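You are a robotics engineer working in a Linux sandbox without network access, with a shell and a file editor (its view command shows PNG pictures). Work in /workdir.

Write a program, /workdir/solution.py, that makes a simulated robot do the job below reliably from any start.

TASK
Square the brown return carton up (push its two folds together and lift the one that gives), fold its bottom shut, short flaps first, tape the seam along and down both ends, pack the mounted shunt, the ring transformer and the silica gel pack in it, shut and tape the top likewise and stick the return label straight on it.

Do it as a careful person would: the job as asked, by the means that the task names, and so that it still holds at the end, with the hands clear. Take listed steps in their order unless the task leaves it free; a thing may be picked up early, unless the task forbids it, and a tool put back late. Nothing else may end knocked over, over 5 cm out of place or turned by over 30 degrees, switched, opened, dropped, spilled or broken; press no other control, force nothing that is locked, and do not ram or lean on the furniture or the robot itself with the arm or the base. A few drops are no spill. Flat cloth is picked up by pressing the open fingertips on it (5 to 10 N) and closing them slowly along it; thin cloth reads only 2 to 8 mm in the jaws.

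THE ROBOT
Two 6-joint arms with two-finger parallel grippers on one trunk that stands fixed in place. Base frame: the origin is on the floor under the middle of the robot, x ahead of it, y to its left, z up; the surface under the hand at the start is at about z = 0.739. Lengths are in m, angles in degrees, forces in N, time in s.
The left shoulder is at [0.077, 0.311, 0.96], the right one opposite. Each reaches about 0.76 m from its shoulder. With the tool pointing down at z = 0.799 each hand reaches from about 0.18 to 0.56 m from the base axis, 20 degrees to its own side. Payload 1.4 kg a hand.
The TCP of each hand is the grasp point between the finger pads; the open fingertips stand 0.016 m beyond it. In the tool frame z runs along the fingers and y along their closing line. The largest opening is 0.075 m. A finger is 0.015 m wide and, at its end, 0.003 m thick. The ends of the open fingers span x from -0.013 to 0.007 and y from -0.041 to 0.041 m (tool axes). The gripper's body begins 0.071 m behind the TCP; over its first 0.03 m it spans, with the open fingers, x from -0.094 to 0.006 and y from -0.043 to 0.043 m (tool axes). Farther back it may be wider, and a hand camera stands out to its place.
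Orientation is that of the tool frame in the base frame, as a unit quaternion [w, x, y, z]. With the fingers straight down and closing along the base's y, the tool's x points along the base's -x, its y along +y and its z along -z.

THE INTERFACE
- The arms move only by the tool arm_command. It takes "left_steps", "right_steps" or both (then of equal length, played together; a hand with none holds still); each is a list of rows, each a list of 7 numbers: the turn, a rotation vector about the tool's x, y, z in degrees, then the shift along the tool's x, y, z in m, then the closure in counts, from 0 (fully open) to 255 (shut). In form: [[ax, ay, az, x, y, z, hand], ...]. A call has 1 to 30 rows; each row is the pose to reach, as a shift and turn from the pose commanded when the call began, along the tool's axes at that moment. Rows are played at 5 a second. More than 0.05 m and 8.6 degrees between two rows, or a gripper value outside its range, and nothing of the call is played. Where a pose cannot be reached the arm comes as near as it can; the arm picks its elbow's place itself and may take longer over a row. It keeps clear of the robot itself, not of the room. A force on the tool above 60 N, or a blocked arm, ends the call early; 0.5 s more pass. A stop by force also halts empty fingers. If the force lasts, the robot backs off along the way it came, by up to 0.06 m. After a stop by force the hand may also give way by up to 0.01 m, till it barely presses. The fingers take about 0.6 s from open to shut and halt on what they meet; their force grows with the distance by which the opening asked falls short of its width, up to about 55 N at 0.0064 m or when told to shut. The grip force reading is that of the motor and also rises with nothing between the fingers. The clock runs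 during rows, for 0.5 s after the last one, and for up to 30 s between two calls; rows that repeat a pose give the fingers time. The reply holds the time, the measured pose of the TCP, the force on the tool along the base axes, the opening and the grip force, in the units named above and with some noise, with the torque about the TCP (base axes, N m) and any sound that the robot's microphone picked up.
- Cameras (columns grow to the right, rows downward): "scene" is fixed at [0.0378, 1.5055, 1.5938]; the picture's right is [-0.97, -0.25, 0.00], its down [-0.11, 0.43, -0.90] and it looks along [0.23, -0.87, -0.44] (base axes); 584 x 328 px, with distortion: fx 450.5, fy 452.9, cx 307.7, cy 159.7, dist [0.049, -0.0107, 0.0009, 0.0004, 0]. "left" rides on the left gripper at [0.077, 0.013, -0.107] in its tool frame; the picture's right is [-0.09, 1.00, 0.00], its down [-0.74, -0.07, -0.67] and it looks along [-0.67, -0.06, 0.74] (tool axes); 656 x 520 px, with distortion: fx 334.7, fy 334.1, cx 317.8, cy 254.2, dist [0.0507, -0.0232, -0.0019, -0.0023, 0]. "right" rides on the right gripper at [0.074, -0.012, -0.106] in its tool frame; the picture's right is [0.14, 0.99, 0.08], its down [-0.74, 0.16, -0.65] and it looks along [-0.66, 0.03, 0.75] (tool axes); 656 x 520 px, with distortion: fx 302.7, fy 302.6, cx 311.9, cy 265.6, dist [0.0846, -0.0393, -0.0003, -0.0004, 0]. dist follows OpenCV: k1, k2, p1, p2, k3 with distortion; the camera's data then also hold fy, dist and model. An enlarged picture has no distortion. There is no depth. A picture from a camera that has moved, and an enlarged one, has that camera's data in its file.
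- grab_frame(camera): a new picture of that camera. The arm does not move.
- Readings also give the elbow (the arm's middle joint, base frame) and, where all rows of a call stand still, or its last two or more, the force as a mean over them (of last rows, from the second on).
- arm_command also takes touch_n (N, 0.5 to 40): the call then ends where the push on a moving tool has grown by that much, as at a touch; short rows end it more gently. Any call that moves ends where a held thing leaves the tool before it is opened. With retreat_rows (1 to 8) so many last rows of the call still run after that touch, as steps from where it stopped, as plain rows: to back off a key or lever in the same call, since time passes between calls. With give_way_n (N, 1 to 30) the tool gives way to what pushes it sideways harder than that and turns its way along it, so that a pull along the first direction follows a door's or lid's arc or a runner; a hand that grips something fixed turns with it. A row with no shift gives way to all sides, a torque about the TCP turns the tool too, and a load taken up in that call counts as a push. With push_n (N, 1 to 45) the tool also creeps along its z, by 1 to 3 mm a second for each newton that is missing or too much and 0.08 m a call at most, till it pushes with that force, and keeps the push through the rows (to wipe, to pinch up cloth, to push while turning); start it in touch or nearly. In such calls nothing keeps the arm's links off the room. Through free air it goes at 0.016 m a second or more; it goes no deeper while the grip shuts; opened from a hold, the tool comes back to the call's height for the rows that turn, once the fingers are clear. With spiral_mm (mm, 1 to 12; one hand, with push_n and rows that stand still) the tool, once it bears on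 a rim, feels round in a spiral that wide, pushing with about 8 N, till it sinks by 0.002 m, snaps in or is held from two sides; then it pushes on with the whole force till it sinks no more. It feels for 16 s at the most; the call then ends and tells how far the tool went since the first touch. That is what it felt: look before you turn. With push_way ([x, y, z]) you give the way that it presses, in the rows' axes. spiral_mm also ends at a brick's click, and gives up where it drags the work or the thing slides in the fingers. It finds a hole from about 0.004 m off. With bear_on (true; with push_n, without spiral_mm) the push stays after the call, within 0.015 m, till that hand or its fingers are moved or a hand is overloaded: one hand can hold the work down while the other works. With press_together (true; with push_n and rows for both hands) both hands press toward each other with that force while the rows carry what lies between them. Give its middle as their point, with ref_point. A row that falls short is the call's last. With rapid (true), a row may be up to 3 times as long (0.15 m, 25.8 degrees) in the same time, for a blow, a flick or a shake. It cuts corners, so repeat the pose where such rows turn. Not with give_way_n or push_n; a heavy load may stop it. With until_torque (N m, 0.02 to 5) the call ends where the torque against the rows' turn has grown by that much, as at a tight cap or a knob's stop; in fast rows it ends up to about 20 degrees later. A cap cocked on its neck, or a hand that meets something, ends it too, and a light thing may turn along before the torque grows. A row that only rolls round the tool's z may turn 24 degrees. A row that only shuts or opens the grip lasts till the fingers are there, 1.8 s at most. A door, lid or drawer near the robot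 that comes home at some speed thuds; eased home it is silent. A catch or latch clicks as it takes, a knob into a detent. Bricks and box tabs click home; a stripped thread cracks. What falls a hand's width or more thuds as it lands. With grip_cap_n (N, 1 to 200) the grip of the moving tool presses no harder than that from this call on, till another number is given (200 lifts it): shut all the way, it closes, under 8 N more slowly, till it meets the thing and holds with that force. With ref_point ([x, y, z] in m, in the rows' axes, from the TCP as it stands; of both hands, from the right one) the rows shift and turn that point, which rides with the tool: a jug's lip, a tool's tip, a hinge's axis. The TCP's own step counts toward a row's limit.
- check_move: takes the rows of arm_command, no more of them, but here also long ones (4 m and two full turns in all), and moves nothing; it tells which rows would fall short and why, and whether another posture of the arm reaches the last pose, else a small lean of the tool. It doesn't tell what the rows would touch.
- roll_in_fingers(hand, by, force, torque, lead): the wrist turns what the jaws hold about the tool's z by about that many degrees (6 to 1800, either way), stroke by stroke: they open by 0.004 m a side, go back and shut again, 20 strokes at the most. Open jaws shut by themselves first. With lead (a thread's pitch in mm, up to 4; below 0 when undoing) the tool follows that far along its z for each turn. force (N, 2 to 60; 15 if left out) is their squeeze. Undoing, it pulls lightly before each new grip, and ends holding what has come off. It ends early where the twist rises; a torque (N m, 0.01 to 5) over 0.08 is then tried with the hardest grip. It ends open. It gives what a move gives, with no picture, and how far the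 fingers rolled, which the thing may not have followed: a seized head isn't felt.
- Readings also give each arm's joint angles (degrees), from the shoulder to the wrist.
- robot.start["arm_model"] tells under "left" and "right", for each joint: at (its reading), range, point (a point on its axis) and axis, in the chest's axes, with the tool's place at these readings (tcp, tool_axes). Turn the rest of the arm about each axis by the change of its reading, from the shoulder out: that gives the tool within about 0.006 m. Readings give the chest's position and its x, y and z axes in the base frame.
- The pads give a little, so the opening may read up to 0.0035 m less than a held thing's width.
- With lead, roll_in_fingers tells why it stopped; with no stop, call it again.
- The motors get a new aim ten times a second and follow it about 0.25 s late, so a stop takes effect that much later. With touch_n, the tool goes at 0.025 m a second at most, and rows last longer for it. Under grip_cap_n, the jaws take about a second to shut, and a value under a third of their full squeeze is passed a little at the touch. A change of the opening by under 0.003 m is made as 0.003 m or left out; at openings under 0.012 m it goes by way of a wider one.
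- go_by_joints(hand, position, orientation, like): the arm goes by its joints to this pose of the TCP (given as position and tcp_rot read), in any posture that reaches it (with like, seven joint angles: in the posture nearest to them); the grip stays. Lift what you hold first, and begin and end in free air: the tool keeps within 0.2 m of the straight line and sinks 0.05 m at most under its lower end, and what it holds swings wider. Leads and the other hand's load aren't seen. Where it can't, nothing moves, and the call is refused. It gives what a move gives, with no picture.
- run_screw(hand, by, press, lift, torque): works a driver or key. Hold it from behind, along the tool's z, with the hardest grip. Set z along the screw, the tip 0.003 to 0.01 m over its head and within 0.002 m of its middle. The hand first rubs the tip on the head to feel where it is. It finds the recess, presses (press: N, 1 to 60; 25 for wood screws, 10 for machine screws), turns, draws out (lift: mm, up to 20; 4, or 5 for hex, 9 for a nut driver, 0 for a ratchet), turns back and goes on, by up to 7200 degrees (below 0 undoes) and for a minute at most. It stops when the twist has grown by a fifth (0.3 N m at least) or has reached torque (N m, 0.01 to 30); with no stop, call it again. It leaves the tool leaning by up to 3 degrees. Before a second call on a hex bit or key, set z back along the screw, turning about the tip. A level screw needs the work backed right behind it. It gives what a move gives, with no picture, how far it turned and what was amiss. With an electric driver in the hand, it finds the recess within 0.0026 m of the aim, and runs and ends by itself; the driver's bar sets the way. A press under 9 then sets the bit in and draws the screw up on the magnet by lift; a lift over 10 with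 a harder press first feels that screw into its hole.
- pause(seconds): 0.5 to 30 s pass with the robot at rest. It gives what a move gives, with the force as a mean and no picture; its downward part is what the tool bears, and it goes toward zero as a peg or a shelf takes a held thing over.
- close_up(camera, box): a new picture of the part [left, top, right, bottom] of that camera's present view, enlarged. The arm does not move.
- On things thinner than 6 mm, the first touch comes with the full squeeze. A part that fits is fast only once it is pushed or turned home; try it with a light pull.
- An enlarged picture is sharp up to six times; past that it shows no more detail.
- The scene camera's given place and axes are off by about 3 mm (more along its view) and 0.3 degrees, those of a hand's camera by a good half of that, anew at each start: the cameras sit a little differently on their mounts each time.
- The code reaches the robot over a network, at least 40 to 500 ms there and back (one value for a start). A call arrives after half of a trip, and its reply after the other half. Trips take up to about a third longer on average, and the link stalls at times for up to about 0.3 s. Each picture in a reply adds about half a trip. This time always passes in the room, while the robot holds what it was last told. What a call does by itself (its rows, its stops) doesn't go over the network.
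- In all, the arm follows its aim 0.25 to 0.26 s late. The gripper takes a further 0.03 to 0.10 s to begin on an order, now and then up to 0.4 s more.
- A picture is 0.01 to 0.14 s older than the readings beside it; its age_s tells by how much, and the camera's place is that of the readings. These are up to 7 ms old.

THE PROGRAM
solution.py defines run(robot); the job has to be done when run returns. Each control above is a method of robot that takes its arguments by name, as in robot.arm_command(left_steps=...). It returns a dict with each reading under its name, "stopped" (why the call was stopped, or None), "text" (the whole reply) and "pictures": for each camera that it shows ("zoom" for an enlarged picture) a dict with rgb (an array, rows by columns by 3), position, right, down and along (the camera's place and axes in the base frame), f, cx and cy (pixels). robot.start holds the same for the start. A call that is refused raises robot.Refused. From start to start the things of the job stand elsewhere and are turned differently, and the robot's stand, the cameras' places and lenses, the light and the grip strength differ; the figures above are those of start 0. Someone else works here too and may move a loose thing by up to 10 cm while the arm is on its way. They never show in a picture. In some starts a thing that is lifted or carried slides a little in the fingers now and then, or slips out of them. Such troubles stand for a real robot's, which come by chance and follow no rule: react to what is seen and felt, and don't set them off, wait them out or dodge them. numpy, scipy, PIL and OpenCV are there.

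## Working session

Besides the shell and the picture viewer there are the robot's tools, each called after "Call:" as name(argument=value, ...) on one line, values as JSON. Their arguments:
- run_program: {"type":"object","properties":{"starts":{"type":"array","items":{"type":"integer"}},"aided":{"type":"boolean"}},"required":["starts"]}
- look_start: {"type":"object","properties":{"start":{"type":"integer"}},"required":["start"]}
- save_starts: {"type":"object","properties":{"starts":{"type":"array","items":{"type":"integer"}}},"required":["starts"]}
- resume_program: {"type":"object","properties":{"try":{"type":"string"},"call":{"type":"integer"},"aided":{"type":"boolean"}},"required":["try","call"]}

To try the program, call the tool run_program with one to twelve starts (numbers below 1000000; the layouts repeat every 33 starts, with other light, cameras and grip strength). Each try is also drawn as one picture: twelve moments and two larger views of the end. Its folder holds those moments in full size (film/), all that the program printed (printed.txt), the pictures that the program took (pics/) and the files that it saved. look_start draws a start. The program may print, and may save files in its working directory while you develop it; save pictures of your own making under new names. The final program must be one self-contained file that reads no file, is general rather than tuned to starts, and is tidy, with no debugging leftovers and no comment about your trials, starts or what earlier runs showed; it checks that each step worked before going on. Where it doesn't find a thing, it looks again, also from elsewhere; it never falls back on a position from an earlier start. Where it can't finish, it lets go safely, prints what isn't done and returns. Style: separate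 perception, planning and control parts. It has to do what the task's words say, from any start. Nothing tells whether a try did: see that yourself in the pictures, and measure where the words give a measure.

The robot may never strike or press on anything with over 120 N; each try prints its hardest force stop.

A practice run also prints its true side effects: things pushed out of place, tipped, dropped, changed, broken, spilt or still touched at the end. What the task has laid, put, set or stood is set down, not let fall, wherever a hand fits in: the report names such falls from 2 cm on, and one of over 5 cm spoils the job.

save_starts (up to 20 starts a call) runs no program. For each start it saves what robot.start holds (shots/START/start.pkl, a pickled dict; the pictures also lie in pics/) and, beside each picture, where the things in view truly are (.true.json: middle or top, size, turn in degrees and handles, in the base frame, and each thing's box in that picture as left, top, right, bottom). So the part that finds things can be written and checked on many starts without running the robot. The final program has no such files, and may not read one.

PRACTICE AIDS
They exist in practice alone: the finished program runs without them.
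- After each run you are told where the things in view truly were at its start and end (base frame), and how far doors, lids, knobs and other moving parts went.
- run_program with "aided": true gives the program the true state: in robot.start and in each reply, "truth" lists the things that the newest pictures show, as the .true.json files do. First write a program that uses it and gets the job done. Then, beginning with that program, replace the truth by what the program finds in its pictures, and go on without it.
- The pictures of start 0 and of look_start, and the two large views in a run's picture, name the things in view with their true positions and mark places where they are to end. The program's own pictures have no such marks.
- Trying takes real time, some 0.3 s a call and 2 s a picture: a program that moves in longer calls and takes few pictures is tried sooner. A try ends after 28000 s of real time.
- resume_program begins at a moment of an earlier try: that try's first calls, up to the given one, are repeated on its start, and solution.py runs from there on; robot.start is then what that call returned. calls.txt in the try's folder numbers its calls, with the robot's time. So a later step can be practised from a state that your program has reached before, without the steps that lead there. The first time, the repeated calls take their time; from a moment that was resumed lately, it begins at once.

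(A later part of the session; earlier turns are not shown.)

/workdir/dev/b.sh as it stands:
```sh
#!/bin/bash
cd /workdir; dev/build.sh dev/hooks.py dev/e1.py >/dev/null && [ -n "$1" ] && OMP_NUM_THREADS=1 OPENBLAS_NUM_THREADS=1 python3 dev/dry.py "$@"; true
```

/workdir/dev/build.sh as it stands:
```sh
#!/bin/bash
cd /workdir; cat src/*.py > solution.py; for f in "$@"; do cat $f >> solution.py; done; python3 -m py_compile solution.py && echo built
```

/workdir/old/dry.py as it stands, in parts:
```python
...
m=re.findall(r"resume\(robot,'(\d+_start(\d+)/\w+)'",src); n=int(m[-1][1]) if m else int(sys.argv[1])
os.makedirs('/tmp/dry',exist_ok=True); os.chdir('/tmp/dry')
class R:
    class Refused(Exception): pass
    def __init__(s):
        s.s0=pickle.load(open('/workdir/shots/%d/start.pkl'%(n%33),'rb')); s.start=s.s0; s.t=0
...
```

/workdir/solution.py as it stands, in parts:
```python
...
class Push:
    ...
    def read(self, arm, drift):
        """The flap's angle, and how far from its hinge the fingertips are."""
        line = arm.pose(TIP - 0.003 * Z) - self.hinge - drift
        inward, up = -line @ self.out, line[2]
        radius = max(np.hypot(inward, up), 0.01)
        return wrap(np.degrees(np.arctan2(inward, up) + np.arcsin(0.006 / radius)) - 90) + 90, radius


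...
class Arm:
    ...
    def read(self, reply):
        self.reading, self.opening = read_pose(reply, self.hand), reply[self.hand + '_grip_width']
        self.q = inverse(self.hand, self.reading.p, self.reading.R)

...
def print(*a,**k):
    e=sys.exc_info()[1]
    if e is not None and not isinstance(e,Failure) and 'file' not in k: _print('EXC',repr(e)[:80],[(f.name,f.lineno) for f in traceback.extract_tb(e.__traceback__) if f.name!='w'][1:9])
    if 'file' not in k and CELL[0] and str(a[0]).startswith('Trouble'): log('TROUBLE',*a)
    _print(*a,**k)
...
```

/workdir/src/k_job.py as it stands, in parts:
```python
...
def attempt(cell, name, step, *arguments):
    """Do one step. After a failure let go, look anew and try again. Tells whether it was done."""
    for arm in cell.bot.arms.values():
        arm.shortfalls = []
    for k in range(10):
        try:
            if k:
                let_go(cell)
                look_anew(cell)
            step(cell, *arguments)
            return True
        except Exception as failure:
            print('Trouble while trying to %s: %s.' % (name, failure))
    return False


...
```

View /workdir/dev/m.png

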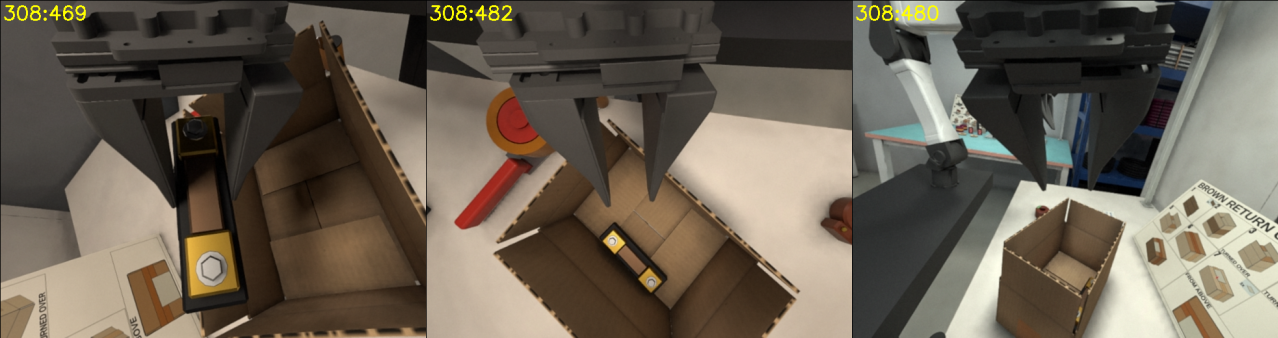

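```bash
cd /workdir && sed -n '/^class Build/,$p' src/b_models.py; grep -n "BUILDS = " -A14 src/b_models.py | head -5
```

```text
class Build:
    """A kind of loose thing: its boxes and balls, its weight, and where, how wide and how hard it is gripped."""

    def __init__(self, hand, boxes, balls=(), weight=0.0, spot=np.zeros(3), width=0.0, squeeze=200,
                 turns=(0,), shifts=(0,)):
        self.boxes, self.balls = sum((Boxes.between(*b) for b in boxes), Boxes()), np.reshape(balls, (-1, 4))
        self.weight, self.spot, self.width, self.squeeze = weight, np.array(spot), width, squeeze
        self.hand, self.turns, self.shifts = hand, turns, shifts


BUILDS = {
    SHUNT: Build('left', [([-.0625, -.018, 0], [.0625, .018, .031])],
                 [[x, 0, .016, .019] for x in np.linspace(-.048, .048, 5)], 2.0, [0, 0, .003], .036, 40),
    RING: Build('left', [([-.028, -.028, 0], [.028, .028, .037]), ([-.019, .024, 0], [.019, .044, .037])],
                ring_of_balls(0, 0, .018, .01, .02) + [[0, .028, .018, .02]], 1.5, [0, 0, .011], .056, 30,
                turns=(50, 70, 90, 110, 130)),
    SILICA: Build('left', [([-.0425, -.026, 0], [.0425, .026, .028])],
                  [[x, y, .014, .016] for x in (-.028, 0, .028) for y in (-.012, .012)], 0.5, [0, 0, .006], .052, 5,
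                  shifts=(0, -.02, .02)),
    GUN: Build('right', [([-.154, -.029, -.022], [-.02, -.006, .022]), ([-.02, -.046, -.029], [.088, .062, .029]),
                         ([.088, -.063, -.029], [.154, -.02, .027])],
               [[x, -.0175, 0, .024] for x in (-.135, -.1, -.065, -.03)] + ring_of_balls(.034, .008, 0, .028, .031)
               + [[.105, -.04, 0, .027], [.135, -.045, 0, .027]], 4.2, [-.05, -.0175, -.0115], .022),
    LABEL: Build('right', [([-.06, -.04, -.075], [.06, .085, 0]), ([-.038, -.057, -.004], [.038, -.04, 0])],
                 [[x, y, -.03, .027] for x in (-.037, 0, .037) for y in (-.025, .02, .062)])}


class Thing:
    """A loose thing as it was last seen or put, and the face it showed. `grip` is the tool's pose on it while held."""

    def __init__(self, name, pose, scale=1.0, face=None):
        self.name, self.face, self.build, self.hand = name, face or name, BUILDS[name], BUILDS[name].hand
        self.pose, self.home, self.scale, self.grip, self.lost = pose, pose, scale, None, False

    def boxes(self):
        boxes = self.build.boxes
        return Boxes(boxes.C * self.scale, boxes.R, boxes.H * self.scale).at(self.pose)

    def balls(self):
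        return self.build.balls * self.scale

    def width(self):
        return self.build.width * self.scale


256:BUILDS = {
257-    SHUNT: Build('left', [([-.0625, -.018, 0], [.0625, .018, .031])],
258-                 [[x, 0, .016, .019] for x in np.linspace(-.048, .048, 5)], 2.0, [0, 0, .003], .036, 40),
259-    RING: Build('left', [([-.028, -.028, 0], [.028, .028, .037]), ([-.019, .024, 0], [.019, .044, .037])],
260-                ring_of_balls(0, 0, .018, .01, .02) + [[0, .028, .018, .02]], 1.5, [0, 0, .011], .056, 30,
```

```bash
cd /workdir && grep -n "CARTON" runs/088_start308/log.txt | awk -F: '{print $2}' | awk '$1>440 && $1<500' | cut -c1-200; echo; grep -l "left the tool" runs/0[78]*_start*/printed.txt | while read f; do echo "$f $(grep -c 'left the tool' $f) $(grep 'left the tool' $f | sed 's/Trouble while trying to //; s/: a move was stopped: stopped in/ /; s/(.*//' | tr '\n' '|')"; done
```

```text
455 t1177 CARTON [0.426 0.031 0.794] yaw 54 up 1 op 88 fl [90 90 90 90  0  0  0  0]
480 t1242 CARTON [0.426 0.025 0.794] yaw 53 up 1 op 88 fl [90 90 90 90  0  0  0  0]

runs/071_start139/printed.txt 1 put the tape gun back  row 8 |
runs/071_start144/printed.txt 1 pack the mounted shunt  row 22 |
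runs/071_start145/printed.txt 1 square the carton up  row 7 |
runs/071_start146/printed.txt 1 tape the top  row 30 |
runs/076_start138/printed.txt 1 put the tape gun back  row 7 |
runs/076_start161/printed.txt 1 put the tape gun back  row 8 |
runs/076_start164/printed.txt 1 pack the silica gel pack  row 1 |
runs/078_start136/printed.txt 1 put the tape gun back  row 16 |
runs/078_start165/printed.txt 2 tape the bottom  row 17 |pack the mounted shunt  row 7 |
runs/078_start173/printed.txt 1 put the tape gun back  row 5 |
runs/078_start191/printed.txt 1 tape the bottom  row 7 |
runs/078_start193/printed.txt 1 square the carton up  row 7 |
runs/079_start186/printed.txt 1 put the tape gun back  row 7 |
runs/080_start210/printed.txt 1 put the tape gun back  row 6 |
runs/080_start211/printed.txt 1 square the carton up  row 5 |
runs/082_start218/printed.txt 1 pack the mounted shunt  row 4 |
runs/082_start237/printed.txt 1 stick the label on  row 24 |
runs/082_start253/printed.txt 1 pack the mounted shunt  row 11 |
runs/082_start260/printed.txt 3 pack the mounted shunt  row 10 |pack the ring transformer  row 8 |pack the silica gel pack  row 8 |
runs/083_start166/printed.txt 1 silica  row 9 |
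runs/084_start265/printed.txt 1 pack the silica gel pack  row 4 |
runs/084_start271/printed.txt 1 pack the mounted shunt  row 13 |
runs/084_start273/printed.txt 2 pack the silica gel pack  row 7 |pack the silica gel pack  row 4 |
runs/084_start274/printed.txt 1 tape the bottom  row 6 |
runs/086_start276/printed.txt 1 square the carton up  row 10 |
runs/086_start284/printed.txt 1 tape the bottom  row 6 |
runs/086_start290/printed.txt 1 pack the silica gel pack  row 8 |
runs/087_start295/printed.txt 1 pack the silica gel pack  row 15 |
runs/087_start300/printed.txt 1 pack the mounted shunt  row 7 |
runs/088_start304/printed.txt 1 tape the bottom  row 8 |
runs/088_start306/printed.txt 1 pack the silica gel pack  row 8 |
runs/088_start308/printed.txt 1 pack the mounted shunt  row 11 |
runs/088_start310/printed.txt 1 pack the ring transformer  row 7 |
```

```bash
cd /workdir && dev/build.sh && cp solution.py bak/final089.py && wc solution.py && sed -n 1,40p solution.py && grep -n -i -E "truth|open\(|pickle|debug|TODO|start [0-9]|run [0-9]|print\(" solution.py; python3 -c "import ast;ast.parse(open('/workdir/solution.py').read())"
```

```text
built
  3209  19533 158807 solution.py
import contextlib
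import functools
import itertools
import re

import cv2
import numpy as np
from scipy.optimize import least_squares, minimize
from scipy.spatial.transform import Rotation

# ======================================================================== geometry

X, Y, Z = np.eye(3)
HANDS = ('left', 'right')
OTHER = {'left': 'right', 'right': 'left'}
SIDE = {'left': 1, 'right': -1}


class Failure(Exception):
    """A step that did not work."""


def norm(v):
    return np.linalg.norm(v, axis=-1)


def unit(v):
    v = np.asarray(v, float)
    return v / (norm(v)[..., None] + 1e-12)


def cosd(a):
    return np.cos(np.radians(a))


def sind(a):
    return np.sin(np.radians(a))


def wrap(a, period=360.0):
3082:        print('The %s was set down in the carton, but is not seen clearly there.' % name)
3168:            print('The tape gun is left beside the carton, which stands in its place.')
3198:            print('Trouble while trying to %s: %s.' % (name, failure))
3207:            print('Not done: %s.' % ', '.join(name for name, *_ in STEPS[k:]))
3209:    print('The carton is packed, taped and labelled.')
```

```bash
cd /workdir && grep -n "#" solution.py | grep -v "# =====" | head; python3 - <<'E'
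import ast
t=ast.parse(open('/workdir/solution.py').read())
import re
for n in ast.walk(t):
    if isinstance(n,(ast.FunctionDef,ast.ClassDef)) and n.lineno<1925:
        d=ast.get_docstring(n)
        if d: print(n.name+':',re.sub(r'\s+',' ',d)[:230])
E
```

```text
Failure: A step that did not work.
rot: Rotation matrices about one axis, for one angle or an array of them.
frame: Axes with the given z and with x (or y) as near as possible to the given one.
grid: Every combination of the given values, as one array for each.
Pose: A place and three axes, or an array of them.
Boxes: Oriented boxes: centres, axes and half sizes.
forward: TCP, tool axes, and a point and an axis of each joint, for joint angles (..., 6).
inverse: Joint angles for tool poses; a pose out of reach gets an elbow angle below its range.
wrist_radius: How far the wrist stands out from the first joint's axis. Close to that axis the arm would swing round.
joint_margin: Degrees left to the nearest end of a joint's useful range.
ArmModel: Where the tool and its camera truly are for given readings. The parameters are joint zeros (6), shift (3) and tilt (2) of the arm's base, the wrist's sag (1), and shift (3) and turn (3) of the camera on its bracket.
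gripper_hulls: Convex parts of the gripper in the tool frame.
gripper_balls: Balls (x, y, z, radius) that fill the gripper, in the tool frame.
arm_balls: Centres and radii of balls that fill the tool and the arm, for joint angles (..., 6).
carton_panels: The carton's panels about the middle of its front wall, with y toward the top. Walls 0-3 (front, right, back, left), their bottom flaps 4-7 and their top flaps 8-11.
Carton: The pose of the carton's front wall, how far its walls are opened, and the angles of its flaps.
Build: A kind of loose thing: its boxes and balls, its weight, and where, how wide and how hard it is gripped.
Thing: A loose thing as it was last seen or put, and the face it showed. `grip` is the tool's pose on it while held.
View: A picture with its camera. `free` marks the pixels that the robot does not hide.
visible_rims: Visible points on the rims of the panels' broad faces. Gives each point's panel, its place on that, its pixel, the outward normal and what lies beyond it.
rim_scores: How much the picture looks like the expected rim, for each point and each offset along its normal.
best_offsets: The step, in spreads, that brings the most points onto their rims: a narrowing random search.
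Fit: Parameters that bring a model's rims onto the edges in some pictures. model(x) gives the panels for each view. `share` is the part of the `count` rim points that found an edge.
nudge: The motion by x[:3] with a turn of x[3:6] degrees about a point.
Calibration: The errors of both arms and of their cameras, found from pictures of the flat carton.
Looks: How a thing looks: convex parts (points, kind of surface, weight), the lowest first. Its origin lies `level` above the table, its markings `top` above that, and its size varies by `spread`. Where it `stands_out`, its surroundings 
surface_kinds: How well each cell of a grid, `step` metres fine, shows each kind of surface.
Chart: Some kinds of surface from pictures laid onto one level square. Columns run along x and rows along y.
Sighting: Where a thing was seen, its size against the usual one, how well it matched and how much of it showed.
find_thing: The best sighting of a thing within some distance of a point and outside other things, or None.
find_lying: A thing as it is seen on the table, or None. To count as lying on another face, nearly all of it has to show.
confirm_thing: A sighting of a thing close to where it is taken to be, or None.
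gun_slide: How far the gun has slid along its handle from a pose in the hand. Handle and hub are red, the roll is not.
find_table: The table's frame (middle of its near edge, x away from it) and its half width, from a point on it. Also tells what length of its side edges showed.
find_leaflet: The tilted leaflet's pose: its brown drawings agree between the pictures only on its own plane.
find_flat_carton: The flat carton's pose. The slots between its flaps are off centre and tell which way round it lies.
search_carton: The carton slid to where its outline covers the most card and tape.
fit_carton: The carton's state fitted to the edges in some pictures, and that fit.
rim_evidence: How many more of the panels' rim points lie on an edge than would by chance.
search_flaps: The carton with each upper flap at the angle that agrees best with the pictures.
locate_carton: The carton's state and how much of its outline shows. It is as the first guess says, or one of them slid and sheared.
taped_share: The share of these points that look unlike the bare card on both sides, or None if too few are in view.
Space: What one arm, with what it holds, has to keep clear of.
varied_postures: Some of these postures that differ most, in a handy order, and a few more to spare.
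Step: A tool pose to reach, with the closure and the force that the tool is to exert there (None: as before).
ball_gaps: Least distance between two sets of balls, for any leading indices.
merit: Up to 1 for a margin that is large enough, and far below 0 for one that is used up.
Options: The best of many ways (n x m poses) that one hand could take. The whole arm keeps clear of `room`. All of it but the last `bare` metres of the fingers keeps clear of `work`, which is given once or for each of the m stages. `forces
tips: Tool poses whose fingertips reach a little beyond these points.
best_of: Of several (options, ...) the one with the best way.
best_pair: For each hand the rank of the way that goes best with the other hand's.
Grips: The tool poses with which a thing can be taken. Askew jaws that close hard turn it to the pose `held`. The first `square` grips are not askew; the others repeat these in the same order.
reach_options: Ways straight down to tool poses at the table.
grip_scores: How good each grip is where the thing lies now.
work_zone: The room that the carton needs while it is stood up, turned and tipped.
access: The room round a thing and toward the arm that is needed to take it or to draw it nearer.
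free_places: Places within reach where a thing would lie free and outside a zone, and the gaps round it there.
plan_parking: A grip for now and a free place outside a zone from where one of the wanted grips can follow.
plan_putting: A free place for a thing that is held.
plan_return: How well each grip can lay a thing back about where it was found, and the place for each.
plan_retreat: A pose a little way off from where a hand is, with as much room as can be had.
plan_pull: A way to draw a far thing nearer, or one that lies against the robot away, and the fingers' opening. The upper pad bears on its top while the lower finger stays in front of it; or both hook over its far edge.
squaring_margin: Degrees and millimetres that the arms have to spare for squaring the carton where it lies.
plan_flat_place: The flat carton where both hands can square it, with as little as possible in the way.
flat_zone: What the flat carton sweeps on its way, and the room for the hands that square it.
plan_drag: Two fingertips take the carton between them by opposite sides and slide it. Gives their steps. Where it stands on its open flaps they ease it up, or it might tip.
plan_squaring: The left fingertip on the table before the ledge of the lower flap, and the right one before the fold that gives. It takes that fold on the ledge's side, or the whole carton would tilt up.
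fold_arc: The finger reaches under the fold, deepest at first, and goes round with it. The wrist swings clear of the other hand.
plan_stand_up: A pinch on the uppermost flap of the lying carton that rolls this end to the top.
flap_pinches: Tool poses that pinch a standing flap from above, their lean and place along it, and the other panels.
plan_turn: Pinches on standing long flaps that lift the carton to a place and heading. The packed carton takes both hands. They spread its flaps a little, and go only half the way of a wide turn.
plan_creasing: A pinch that bends a flap till it stays leaning inward. On a short flap it also squares the walls.
Push: Fingertips that fold one of the upper flaps inward, as far as `last` degrees. While the flap is still steep, one of them stands farther off by `spread`, which keeps the walls square. A short flap that takes much force is also push
plan_short_flap: The hand that folds a short flap, its push, and the other hand's pinch on the near long flap.
plan_long_flap: The hand that folds a long flap, its push, and the other hand's way to back the opposite wall.
seam_of: The middle of the shut seam, with x the way the tape is laid.
plan_hold: The left fingers come down astride the seam and hold both long flaps.
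gun_at: The gun in the seam's frame with its roller at a point; at tilt 0 its nose points down.
taping_scores: The gun is held with the hand's camera toward its nose and the fingers leaning a little that way.
plan_steady: Where the left fingertip holds the carton: on the laid tape, clear of the gun, and not with its narrow edge.
plan_tip_over: Two finger pads take the long walls near a top corner and tip the carton over its far short edge. Gives each hand's way and pad, the direction from the right pad to the left one, and the carton's motion.
raised: A tool pose lifted out of the carton. High up it leans away from the arm, which spares the wrist's range.
plan_packing: How well each grip can put a thing into the carton, near its slot and beside the others, and the tool's pose. Where the wrist would come down on a flap, the thing is let go just above the floor.
plan_descent: A way down into the carton that keeps as far from its walls as can be.
LabelPlan: A pinch on the label's overhang with which it can be peeled off and laid along one of the top flaps.
plan_dabs: Fingertip presses along the label, between two poses above its ends.
row: These poses one after another, along a new last index.
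points: Places given by box number and by coordinates from -1 to 1.
distance: Signed distance of points from the nearest box.
cast: First hit of each ray: its length, the box, the axis of the face and the face's normal.
as_read: The arm as the robot itself takes it to be.
joints: Readings at which the tool truly has these poses.
slide: The level motion that turns the carton and brings its middle over a place.
toppled: The same fallen on each of four sides.
squared: The same with its walls square and this one in its place.
folded: The same with these flaps of the upper end at another angle.
lid: The middle of the upper end, with x along the seam as near as possible to a heading.
_raw_colour: Brightness, red against green and green against blue, as logarithms, and how overexposed each pixel is.
colour: The colours of the balanced picture, with the cast restored where glare has bleached it.
hide: Mark the convex hull of these points as hidden.
balance: Find the hue of the table and of the card, unless they are given, and how like card each pixel is.
sight: Measure where the camera is against the flat carton. Tells whether that worked.
solve: Fit all errors and the carton's place, and give that. A sighting at odds with several others is dropped.
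_paint: Which part of a thing covers each cell of a window, as seen from a place.
guesses: The places and turns at which a thing's top view matches best.
refine: Fit a thing's outlines near a guess.
edge: How much the pictures darken outward at each distance.
find_way: Joint angles along a free way: straight if that is free, else by two growing trees.
beside: The best pair of ways for both hands: its score and its rank among the options of each hand.
read: The flap's angle, and how far from its hinge the fingertips are.
balls: Balls that fill the label as it hangs from the fingers, in the tool frame.
peeling: The fingers come on level, one above the label and one below.
closing: A steep hand draws back as it closes, so that the lower finger lifts the label and doesn't push it.
laying: The free end comes down first.
parting: The finger on the printed side is at this point, while the one on the glue draws off.
```

```bash
cd /workdir && head -3 src/a_geometry.py && python3 - <<'E'
p='/workdir/src/a_geometry.py'
s=open(p).read()
if not s.startswith('"""'):
    s='''"""Squares a return carton up, tapes its bottom, packs three goods, tapes its top and sticks the label on.

The parts follow in this order: geometry and models, perception, planning, control, and the steps of the job.
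Lengths are in metres, angles in degrees and forces in newtons."""

'''+s
    open(p,'w').write(s)
E
cat dev/build.sh; dev/b.sh 3 | tail -3; dev/build.sh && cp solution.py bak/final089.py && python3 dev/unused.py | head -3 && python3 -c "
import importlib.util as u
s=u.spec_from_file_location('s','/workdir/solution.py'); m=u.module_from_spec(s); s.loader.exec_module(m); print(m.run)"; tail -5 solution.py; md5sum solution.py
```

```text
import contextlib
import functools
import itertools
#!/bin/bash
cd /workdir; cat src/*.py > solution.py; for f in "$@"; do cat $f >> solution.py; done; python3 -m py_compile solution.py && echo built
-- 3 DONE
real 32 cpu 32
robot t 1516
built
unused ['run']
3215 lines; >120: 0 >130: 0 max 120
[]
<function run at 0x7f9766a25080>
        if not attempt(cell, *step):
            attempt(cell, 'let go', let_go)
            print('Not done: %s.' % ', '.join(name for name, *_ in STEPS[k:]))
            return
    print('The carton is packed, taped and labelled.')
7ab7d35671b44a85862facd130bb886c  solution.py
```

Call:
run_program(starts=[314,315,316,317,318,319,320,321,322,323,324,325])

```text
start 314: the program ran to its end; ended at 950 s after 395 calls; force stops 0; side effects: ret carton is still touched; picture: runs/089_start314/film.png
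truly, at the start (base frame, m): brown return carton middle [0.493, 0.054, 0.749], turned -95.0 degrees; mounted shunt middle [0.606, 0.211, 0.763], turned 17.0 degrees; brown return carton inside top [0.443, 0.058, 0.826], turned -95.0 degrees; ring transformer middle [0.515, 0.306, 0.767], turned 81.0 degrees; silica gel pack middle [0.402, 0.252, 0.761], turned -6.0 degrees; return label middle [0.555, -0.468, 0.823], turned -95.0 degrees; brown return carton back bottom flap middle [0.387, -0.088, 0.758], turned to 0.0 degrees (shut 90.0, open 0.0); brown return carton back wall middle [0.481, -0.095, 0.758], turned to 178.0 degrees (shut 90.0, open 0.0); brown return carton front bottom flap middle [0.399, 0.062, 0.749], turned to 0.0 degrees (shut 90.0, open 0.0); brown return carton left bottom flap middle [0.406, 0.096, 0.756], turned to 0.0 degrees (shut 90.0, open 0.0); brown return carton left wall middle [0.496, 0.089, 0.756], turned to 2.0 degrees (shut 90.0, open 0.0); brown return carton back top flap middle [0.574, -0.103, 0.758], turned to 0.0 degrees (shut 90.0, open 0.0); red tape gun middle [0.476, -0.328, 0.777], turned 18.0 degrees; brown return carton front top flap middle [0.586, 0.046, 0.749], turned to 0.0 degrees (shut 90.0, open 0.0); brown return carton left top flap middle [0.585, 0.082, 0.756], turned to 0.0 degrees (shut 90.0, open 0.0)
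truly, at the end (base frame, m): brown return carton middle [0.247, -0.147, 0.806], turned -3.0 degrees; mounted shunt middle [0.606, 0.215, 0.763], turned 15.0 degrees; brown return carton inside top [0.285, -0.198, 0.872], turned -3.0 degrees; ring transformer middle [0.515, 0.306, 0.767], turned 81.0 degrees; silica gel pack middle [0.402, 0.252, 0.761], turned -6.0 degrees; return label middle [0.555, -0.468, 0.823], turned -95.0 degrees; brown return carton left wall middle [0.195, -0.144, 0.929], turned to 87.4 degrees (shut 90.0, open 0.0); brown return carton left bottom flap middle [0.224, -0.196, 0.907], turned to 91.3 degrees (shut 90.0, open 0.0); brown return carton back bottom flap middle [0.313, -0.229, 0.908], turned to 53.1 degrees (shut 90.0, open 0.0); brown return carton back wall middle [0.333, -0.151, 0.934], turned to 92.6 degrees (shut 90.0, open 0.0); brown return carton left top flap middle [0.199, -0.054, 0.929], turned to 0.0 degrees (shut 90.0, open 0.0); brown return carton front bottom flap middle [0.257, -0.231, 0.828], turned to 42.6 degrees (shut 90.0, open 0.0); brown return carton back top flap middle [0.337, -0.057, 0.934], turned to -0.2 degrees (shut 90.0, open 0.0); brown return carton right bottom flap middle [0.351, -0.201, 0.833], turned to 94.1 degrees (shut 90.0, open 0.0); brown return carton front top flap middle [0.252, -0.053, 0.807], turned to 1.2 degrees (shut 90.0, open 0.0); brown return carton right wall middle [0.385, -0.153, 0.812], turned to 87.4 degrees (shut 90.0, open 0.0)
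truly, parts that move: brown return carton back bottom flap turns from 90 (shut) to 0 (open) degrees: 0 at the start, -4.2 to 90.5 on the way, 53.1 at the end; brown return carton back wall turns from 90 (shut) to 0 (open) degrees: 178 at the start, 45 to 178 on the way, 92.6 at the end; brown return carton front bottom flap turns from 90 (shut) to 0 (open) degrees: 0 at the start, -2.7 to 90.3 on the way, 42.6 at the end; brown return carton left bottom flap turns from 90 (shut) to 0 (open) degrees: 0 at the start, 0 to 152.4 on the way, 91.3 at the end; brown return carton left wall turns from 90 (shut) to 0 (open) degrees: 2 at the start, 2 to 135 on the way, 87.4 at the end; brown return carton back top flap turns from 90 (shut) to 0 (open) degrees: 0 at the start, -0.2 to 4.2 on the way, -0.2 at the end; brown return carton front top flap turns from 90 (shut) to 0 (open) degrees: 0 at the start, -0.1 to 8.2 on the way, 1.2 at the end; brown return carton left top flap turns from 90 (shut) to 0 (open) degrees: 0 at the start, 0 to 0 on the way, 0 at the end
Trouble while trying to tape the bottom: a move was stopped: stopped in row 6 (right hand): the held thing left the tool; the commanded pose is now the measured one.
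Trouble while trying to tape the bottom: no tape comes off the roll.
Trouble while trying to tape the bottom: the right camera cannot get a view.
Trouble while trying to tape the bottom: the right camera cannot get a view.
Trouble while trying to tape the bottom: the right camera cannot get a view.
Trouble while trying to tape the bottom: the right camera cannot get a view.
Trouble while trying to tape the bottom: the right camera cannot get a view.
Trouble while trying to tape the bottom: the right camera cannot get a view.
Trouble while trying to tape the bottom: the right camera cannot get a view.
Trouble while trying to tape the bottom: the right camera cannot get a view.
Not done: tape the bottom, turn the carton over, pack the mounted shunt, pack the ring transformer, pack the silica gel pack, fold the short top flaps, fold the long top flaps, tape the top, stick the label on, put the tape gun back.

start 315: the program ran to its end; ended at 2202 s after 830 calls; force stops 0; side effects: none; picture: runs/089_start315/film.png
truly, at the start (base frame, m): brown return carton middle [0.471, 0.084, 0.734], turned -111.0 degrees; mounted shunt middle [0.455, 0.487, 0.747], turned 83.0 degrees; brown return carton inside top [0.424, 0.101, 0.811], turned -111.0 degrees; ring transformer middle [0.531, 0.319, 0.751], turned 161.0 degrees; silica gel pack middle [0.337, 0.325, 0.747], turned -4.0 degrees; return label middle [0.483, -0.44, 0.808], turned -100.0 degrees; brown return carton back bottom flap middle [0.33, -0.023, 0.743], turned to 0.0 degrees (shut 90.0, open 0.0); brown return carton right bottom flap middle [0.321, -0.057, 0.737], turned to -0.0 degrees (shut 90.0, open 0.0); brown return carton back wall middle [0.418, -0.056, 0.743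], turned to 178.0 degrees (shut 90.0, open 0.0); brown return carton right wall middle [0.405, -0.089, 0.737], turned to 2.0 degrees (shut 90.0, open 0.0); brown return carton front bottom flap middle [0.383, 0.117, 0.734], turned to 0.0 degrees (shut 90.0, open 0.0); brown return carton left bottom flap middle [0.399, 0.149, 0.741], turned to 0.0 degrees (shut 90.0, open 0.0); brown return carton back top flap middle [0.506, -0.089, 0.743], turned to 0.0 degrees (shut 90.0, open 0.0); brown return carton right top flap middle [0.49, -0.121, 0.737], turned to -0.0 degrees (shut 90.0, open 0.0); brown return carton left wall middle [0.483, 0.117, 0.741], turned to 2.0 degrees (shut 90.0, open 0.0); brown return carton front top flap middle [0.559, 0.051, 0.734], turned to 0.0 degrees (shut 90.0, open 0.0)
truly, at the end (base frame, m): brown return carton middle [0.422, -0.1, 0.79], turned 153.0 degrees; return label middle [0.442, -0.055, 0.847], turned -118.0 degrees; label feeder middle [0.509, -0.444, 0.77], turned -100.0 degrees; brown return carton front top flap middle [0.439, -0.066, 0.845], turned to 90.3 degrees (shut 90.0, open 0.0); red tape gun middle [0.525, -0.282, 0.761], turned 13.0 degrees; brown return carton right top flap middle [0.389, 0.005, 0.841], turned to 90.9 degrees (shut 90.0, open 0.0); brown return carton left top flap middle [0.519, -0.065, 0.839], turned to 93.6 degrees (shut 90.0, open 0.0); brown return carton right wall middle [0.354, 0.021, 0.79], turned to 87.4 degrees (shut 90.0, open 0.0)
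truly, parts that move: brown return carton back bottom flap turns from 90 (shut) to 0 (open) degrees: 0 at the start, -9.1 to 90.4 on the way, 90 at the end; brown return carton right bottom flap turns from 90 (shut) to 0 (open) degrees: -0 at the start, -0.5 to 158.8 on the way, 89.7 at the end; brown return carton back wall turns from 90 (shut) to 0 (open) degrees: 178 at the start, 45 to 178 on the way, 92.6 at the end; brown return carton right wall turns from 90 (shut) to 0 (open) degrees: 2 at the start, 2 to 135 on the way, 87.4 at the end; brown return carton front bottom flap turns from 90 (shut) to 0 (open) degrees: 0 at the start, -2.9 to 90.6 on the way, 90 at the end; brown return carton left bottom flap turns from 90 (shut) to 0 (open) degrees: 0 at the start, 0 to 168.1 on the way, 89.7 at the end; brown return carton back top flap turns from 90 (shut) to 0 (open) degrees: 0 at the start, -7.2 to 90.3 on the way, 90.3 at the end; brown return carton right top flap turns from 90 (shut) to 0 (open) degrees: -0 at the start, -0 to 153.3 on the way, 90.9 at the end
Trouble while trying to tape the bottom: a move was stopped: stopped in row 7 (right hand): the held thing left the tool; the commanded pose is now the measured one.
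The carton is packed, taped and labelled.

start 316: the program ran to its end; ended at 2146 s after 878 calls; force stops 0; side effects: none; picture: runs/089_start316/film.png
truly, at the start (base frame, m): brown return carton middle [0.384, 0.079, 0.745], turned -81.0 degrees; mounted shunt middle [0.636, 0.345, 0.759], turned -130.0 degrees; brown return carton inside top [0.335, 0.071, 0.822], turned -81.0 degrees; ring transformer middle [0.264, 0.411, 0.762], turned 2.0 degrees; silica gel pack middle [0.333, 0.31, 0.757], turned 47.0 degrees; brown return carton back bottom flap middle [0.314, -0.084, 0.755], turned to 0.0 degrees (shut 90.0, open 0.0); brown return carton front bottom flap middle [0.291, 0.064, 0.745], turned to 0.0 degrees (shut 90.0, open 0.0); brown return carton back wall middle [0.406, -0.07, 0.755], turned to 178.0 degrees (shut 90.0, open 0.0); brown return carton left bottom flap middle [0.29, 0.1, 0.752], turned to 0.0 degrees (shut 90.0, open 0.0); brown return carton left wall middle [0.379, 0.113, 0.752], turned to 2.0 degrees (shut 90.0, open 0.0); brown return carton back top flap middle [0.499, -0.056, 0.755], turned to 0.0 degrees (shut 90.0, open 0.0); brown return carton left top flap middle [0.468, 0.127, 0.752], turned to 0.0 degrees (shut 90.0, open 0.0); brown return carton front top flap middle [0.477, 0.093, 0.745], turned to 0.0 degrees (shut 90.0, open 0.0); red tape gun middle [0.469, -0.251, 0.773], turned 23.0 degrees
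truly, at the end (base frame, m): brown return carton middle [0.418, -0.032, 0.801], turned 147.0 degrees; return label middle [0.449, 0.002, 0.859], turned 56.0 degrees; label feeder middle [0.494, -0.489, 0.781], turned -81.0 degrees; brown return carton right top flap middle [0.396, 0.076, 0.85], turned to 94.8 degrees (shut 90.0, open 0.0); red tape gun middle [0.469, -0.25, 0.773], turned 23.0 degrees; brown return carton right wall middle [0.364, 0.096, 0.801], turned to 87.5 degrees (shut 90.0, open 0.0); brown return carton back top flap middle [0.476, 0.068, 0.857], turned to 90.4 degrees (shut 90.0, open 0.0); brown return carton back wall middle [0.497, 0.1, 0.801], turned to 92.5 degrees (shut 90.0, open 0.0); brown return carton front top flap middle [0.439, 0.0, 0.857], turned to 90.3 degrees (shut 90.0, open 0.0)
truly, parts that move: brown return carton back bottom flap turns from 90 (shut) to 0 (open) degrees: 0 at the start, -4 to 90.4 on the way, 90 at the end; brown return carton front bottom flap turns from 90 (shut) to 0 (open) degrees: 0 at the start, -2.8 to 90.4 on the way, 90 at the end; brown return carton back wall turns from 90 (shut) to 0 (open) degrees: 178 at the start, 45 to 178 on the way, 92.5 at the end; brown return carton left bottom flap turns from 90 (shut) to 0 (open) degrees: 0 at the start, 0 to 159.6 on the way, 89.7 at the end; brown return carton left wall turns from 90 (shut) to 0 (open) degrees: 2 at the start, 2 to 135 on the way, 87.5 at the end; brown return carton back top flap turns from 90 (shut) to 0 (open) degrees: 0 at the start, -6 to 90.4 on the way, 90.4 at the end; brown return carton left top flap turns from 90 (shut) to 0 (open) degrees: 0 at the start, -4.5 to 154.4 on the way, 93 at the end; brown return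 carton front top flap turns from 90 (shut) to 0 (open) degrees: 0 at the start, -8.1 to 90.4 on the way, 90.3 at the end
The carton is packed, taped and labelled.

start 317: the program ran to its end; ended at 2061 s after 899 calls; force stops 0; side effects: none; picture: runs/089_start317/film.png
truly, at the start (base frame, m): brown return carton middle [0.414, 0.092, 0.748], turned -3.0 degrees; mounted shunt middle [0.296, 0.326, 0.76], turned 106.0 degrees; brown return carton inside top [0.411, 0.042, 0.824], turned -3.0 degrees; ring transformer middle [0.443, 0.34, 0.765], turned 140.0 degrees; silica gel pack middle [0.393, 0.477, 0.759], turned -63.0 degrees; return label middle [0.677, -0.363, 0.821], turned -66.0 degrees; brown return carton left top flap middle [0.384, 0.184, 0.754], turned to 0.0 degrees (shut 90.0, open 0.0); brown return carton front top flap middle [0.419, 0.186, 0.748], turned to 0.0 degrees (shut 90.0, open 0.0); brown return carton left bottom flap middle [0.374, 0.004, 0.754], turned to 0.0 degrees (shut 90.0, open 0.0); brown return carton left wall middle [0.379, 0.094, 0.754], turned to 2.0 degrees (shut 90.0, open 0.0); brown return carton front bottom flap middle [0.408, -0.002, 0.748], turned to 0.0 degrees (shut 90.0, open 0.0); brown return carton back top flap middle [0.569, 0.177, 0.757], turned to 0.0 degrees (shut 90.0, open 0.0); brown return carton back wall middle [0.563, 0.083, 0.757], turned to 178.0 degrees (shut 90.0, open 0.0); brown return carton right top flap middle [0.604, 0.171, 0.75], turned to -0.0 degrees (shut 90.0, open 0.0); brown return carton back bottom flap middle [0.558, -0.01, 0.757], turned to 0.0 degrees (shut 90.0, open 0.0); red tape gun middle [0.539, -0.182, 0.775], turned 9.0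 degrees
truly, at the end (base frame, m): brown return carton middle [0.425, 0.003, 0.803], turned 152.0 degrees; return label middle [0.472, 0.092, 0.861], turned 62.0 degrees; brown return carton right top flap middle [0.394, 0.107, 0.851], turned to 96.0 degrees (shut 90.0, open 0.0); brown return carton right wall middle [0.36, 0.124, 0.803], turned to 88.1 degrees (shut 90.0, open 0.0); brown return carton back top flap middle [0.475, 0.107, 0.859], turned to 90.3 degrees (shut 90.0, open 0.0); brown return carton back wall middle [0.493, 0.141, 0.803], turned to 91.9 degrees (shut 90.0, open 0.0); brown return carton front top flap middle [0.443, 0.037, 0.859], turned to 90.2 degrees (shut 90.0, open 0.0); red tape gun middle [0.545, -0.183, 0.775], turned 8.0 degrees
truly, parts that move: brown return carton left top flap turns from 90 (shut) to 0 (open) degrees: 0 at the start, -2.9 to 141 on the way, 90 at the end; brown return carton front top flap turns from 90 (shut) to 0 (open) degrees: 0 at the start, -7.4 to 90.4 on the way, 90.2 at the end; brown return carton left bottom flap turns from 90 (shut) to 0 (open) degrees: 0 at the start, 0 to 152.4 on the way, 89.7 at the end; brown return carton left wall turns from 90 (shut) to 0 (open) degrees: 2 at the start, 2 to 135 on the way, 88.1 at the end; brown return carton front bottom flap turns from 90 (shut) to 0 (open) degrees: 0 at the start, -2.7 to 90.3 on the way, 90 at the end; brown return carton back top flap turns from 90 (shut) to 0 (open) degrees: 0 at the start, -7.4 to 90.5 on the way, 90.3 at the end; brown return carton back wall turns from 90 (shut) to 0 (open) degrees: 178 at the start, 45 to 178 on the way, 91.9 at the end; brown return carton right top flap turns from 90 (shut) to 0 (open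) degrees: -0 at the start, -0 to 162.2 on the way, 96 at the end
Trouble while trying to fold the long top flaps: the carton has moved.
The carton is packed, taped and labelled.

start 318: the program ran to its end; ended at 2064 s after 803 calls; force stops 0; side effects: none; picture: runs/089_start318/film.png
truly, at the start (base frame, m): brown return carton middle [0.49, 0.09, 0.751], turned -118.0 degrees; mounted shunt middle [0.477, 0.356, 0.764], turned 151.0 degrees; brown return carton inside top [0.446, 0.113, 0.827], turned -118.0 degrees; ring transformer middle [0.376, 0.284, 0.766], turned 3.0 degrees; silica gel pack middle [0.693, 0.295, 0.763], turned 164.0 degrees; return label middle [0.369, -0.491, 0.824], turned -72.0 degrees; brown return carton back bottom flap middle [0.337, 0.001, 0.76], turned to 0.0 degrees (shut 90.0, open 0.0); brown return carton back wall middle [0.42, -0.043, 0.76], turned to 178.0 degrees (shut 90.0, open 0.0); brown return carton left bottom flap middle [0.427, 0.163, 0.757], turned to 0.0 degrees (shut 90.0, open 0.0); brown return carton front bottom flap middle [0.407, 0.134, 0.751], turned to 0.0 degrees (shut 90.0, open 0.0); brown return carton back top flap middle [0.504, -0.086, 0.76], turned to 0.0 degrees (shut 90.0, open 0.0); brown return carton left wall middle [0.506, 0.121, 0.757], turned to 2.0 degrees (shut 90.0, open 0.0); red tape gun middle [0.422, -0.303, 0.778], turned 8.0 degrees; brown return carton front top flap middle [0.573, 0.047, 0.751], turned to 0.0 degrees (shut 90.0, open 0.0); brown return carton left top flap middle [0.586, 0.079, 0.757], turned to 0.0 degrees (shut 90.0, open 0.0)
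truly, at the end (base frame, m): brown return carton middle [0.416, -0.102, 0.806], turned 149.0 degrees; return label middle [0.448, -0.059, 0.864], turned 59.0 degrees; label feeder middle [0.394, -0.483, 0.786], turned -73.0 degrees; red tape gun middle [0.422, -0.303, 0.778], turned 7.0 degrees; brown return carton front top flap middle [0.436, -0.069, 0.862], turned to 90.4 degrees (shut 90.0, open 0.0); brown return carton left top flap middle [0.515, -0.073, 0.854], turned to 95.4 degrees (shut 90.0, open 0.0); brown return carton right wall middle [0.356, 0.023, 0.806], turned to 87.4 degrees (shut 90.0, open 0.0); brown return carton right top flap middle [0.39, 0.005, 0.853], turned to 97.2 degrees (shut 90.0, open 0.0); brown return carton front bottom flap middle [0.436, -0.069, 0.751], turned to 90.0 degrees (shut 90.0, open 0.0)
truly, parts that move: brown return carton back bottom flap turns from 90 (shut) to 0 (open) degrees: 0 at the start, -6.2 to 90.4 on the way, 90 at the end; brown return carton back wall turns from 90 (shut) to 0 (open) degrees: 178 at the start, 45 to 178 on the way, 92.6 at the end; brown return carton left bottom flap turns from 90 (shut) to 0 (open) degrees: 0 at the start, 0 to 160.1 on the way, 89.7 at the end; brown return carton front bottom flap turns from 90 (shut) to 0 (open) degrees: 0 at the start, -2.9 to 90.5 on the way, 90 at the end; brown return carton back top flap turns from 90 (shut) to 0 (open) degrees: 0 at the start, -6.1 to 90.5 on the way, 90.5 at the end; brown return carton left wall turns from 90 (shut) to 0 (open) degrees: 2 at the start, 2 to 135 on the way, 87.4 at the end; brown return carton front top flap turns from 90 (shut) to 0 (open) degrees: 0 at the start, -7.1 to 90.5 on the way, 90.4 at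 the end; brown return carton left top flap turns from 90 (shut) to 0 (open) degrees: 0 at the start, -4 to 159.4 on the way, 95.4 at the end
The carton is packed, taped and labelled.

start 319: the program ran to its end; ended at 1894 s after 785 calls; force stops 0; side effects: none; picture: runs/089_start319/film.png
truly, at the start (base frame, m): brown return carton middle [0.454, 0.063, 0.75], turned -68.0 degrees; mounted shunt middle [0.437, 0.248, 0.764], turned -161.0 degrees; brown return carton inside top [0.408, 0.044, 0.826], turned -68.0 degrees; ring transformer middle [0.474, 0.457, 0.766], turned -148.0 degrees; silica gel pack middle [0.552, 0.314, 0.761], turned 55.0 degrees; return label middle [0.386, -0.498, 0.823], turned -65.0 degrees; brown return carton front bottom flap middle [0.367, 0.027, 0.75], turned to 0.0 degrees (shut 90.0, open 0.0); brown return carton left bottom flap middle [0.357, 0.061, 0.756], turned to 0.0 degrees (shut 90.0, open 0.0); brown return carton back bottom flap middle [0.424, -0.112, 0.759], turned to 0.0 degrees (shut 90.0, open 0.0); brown return carton left wall middle [0.441, 0.095, 0.756], turned to 2.0 degrees (shut 90.0, open 0.0); brown return carton back wall middle [0.511, -0.076, 0.759], turned to 178.0 degrees (shut 90.0, open 0.0); brown return carton left top flap middle [0.524, 0.129, 0.756], turned to 0.0 degrees (shut 90.0, open 0.0); brown return carton front top flap middle [0.541, 0.098, 0.75], turned to 0.0 degrees (shut 90.0, open 0.0); red tape gun middle [0.481, -0.27, 0.777], turned -16.0 degrees; brown return carton back top flap middle [0.598, -0.041, 0.759], turned to 0.0 degrees (shut 90.0, open 0.0)
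truly, at the end (base frame, m): brown return carton middle [0.482, 0.029, 0.805], turned -28.0 degrees; return label middle [0.437, -0.067, 0.863], turned 60.0 degrees; label feeder middle [0.409, -0.487, 0.785], turned -65.0 degrees; red tape gun middle [0.482, -0.268, 0.777], turned -16.0 degrees; brown return carton back wall middle [0.416, -0.11, 0.805], turned to 92.6 degrees (shut 90.0, open 0.0); brown return carton back top flap middle [0.434, -0.076, 0.861], turned to 90.3 degrees (shut 90.0, open 0.0); brown return carton right top flap middle [0.513, -0.077, 0.855], turned to 93.0 degrees (shut 90.0, open 0.0); brown return carton left top flap middle [0.384, -0.005, 0.852], turned to 97.5 degrees (shut 90.0, open 0.0); brown return carton left wall middle [0.35, 0.012, 0.805], turned to 87.4 degrees (shut 90.0, open 0.0); brown return carton back bottom flap middle [0.434, -0.076, 0.75], turned to 90.0 degrees (shut 90.0, open 0.0)
truly, parts that move: brown return carton front bottom flap turns from 90 (shut) to 0 (open) degrees: 0 at the start, -2.6 to 90.5 on the way, 90 at the end; brown return carton left bottom flap turns from 90 (shut) to 0 (open) degrees: 0 at the start, 0 to 161.3 on the way, 89.7 at the end; brown return carton back bottom flap turns from 90 (shut) to 0 (open) degrees: 0 at the start, -5.9 to 90.4 on the way, 90 at the end; brown return carton left wall turns from 90 (shut) to 0 (open) degrees: 2 at the start, 2 to 135 on the way, 87.4 at the end; brown return carton back wall turns from 90 (shut) to 0 (open) degrees: 178 at the start, 45 to 178 on the way, 92.6 at the end; brown return carton left top flap turns from 90 (shut) to 0 (open) degrees: 0 at the start, -4.6 to 163.9 on the way, 97.5 at the end; brown return carton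 front top flap turns from 90 (shut) to 0 (open) degrees: 0 at the start, -7 to 90.5 on the way, 90.4 at the end; brown return carton back top flap turns from 90 (shut) to 0 (open) degrees: 0 at the start, -7.5 to 90.4 on the way, 90.3 at the end
The carton is packed, taped and labelled.

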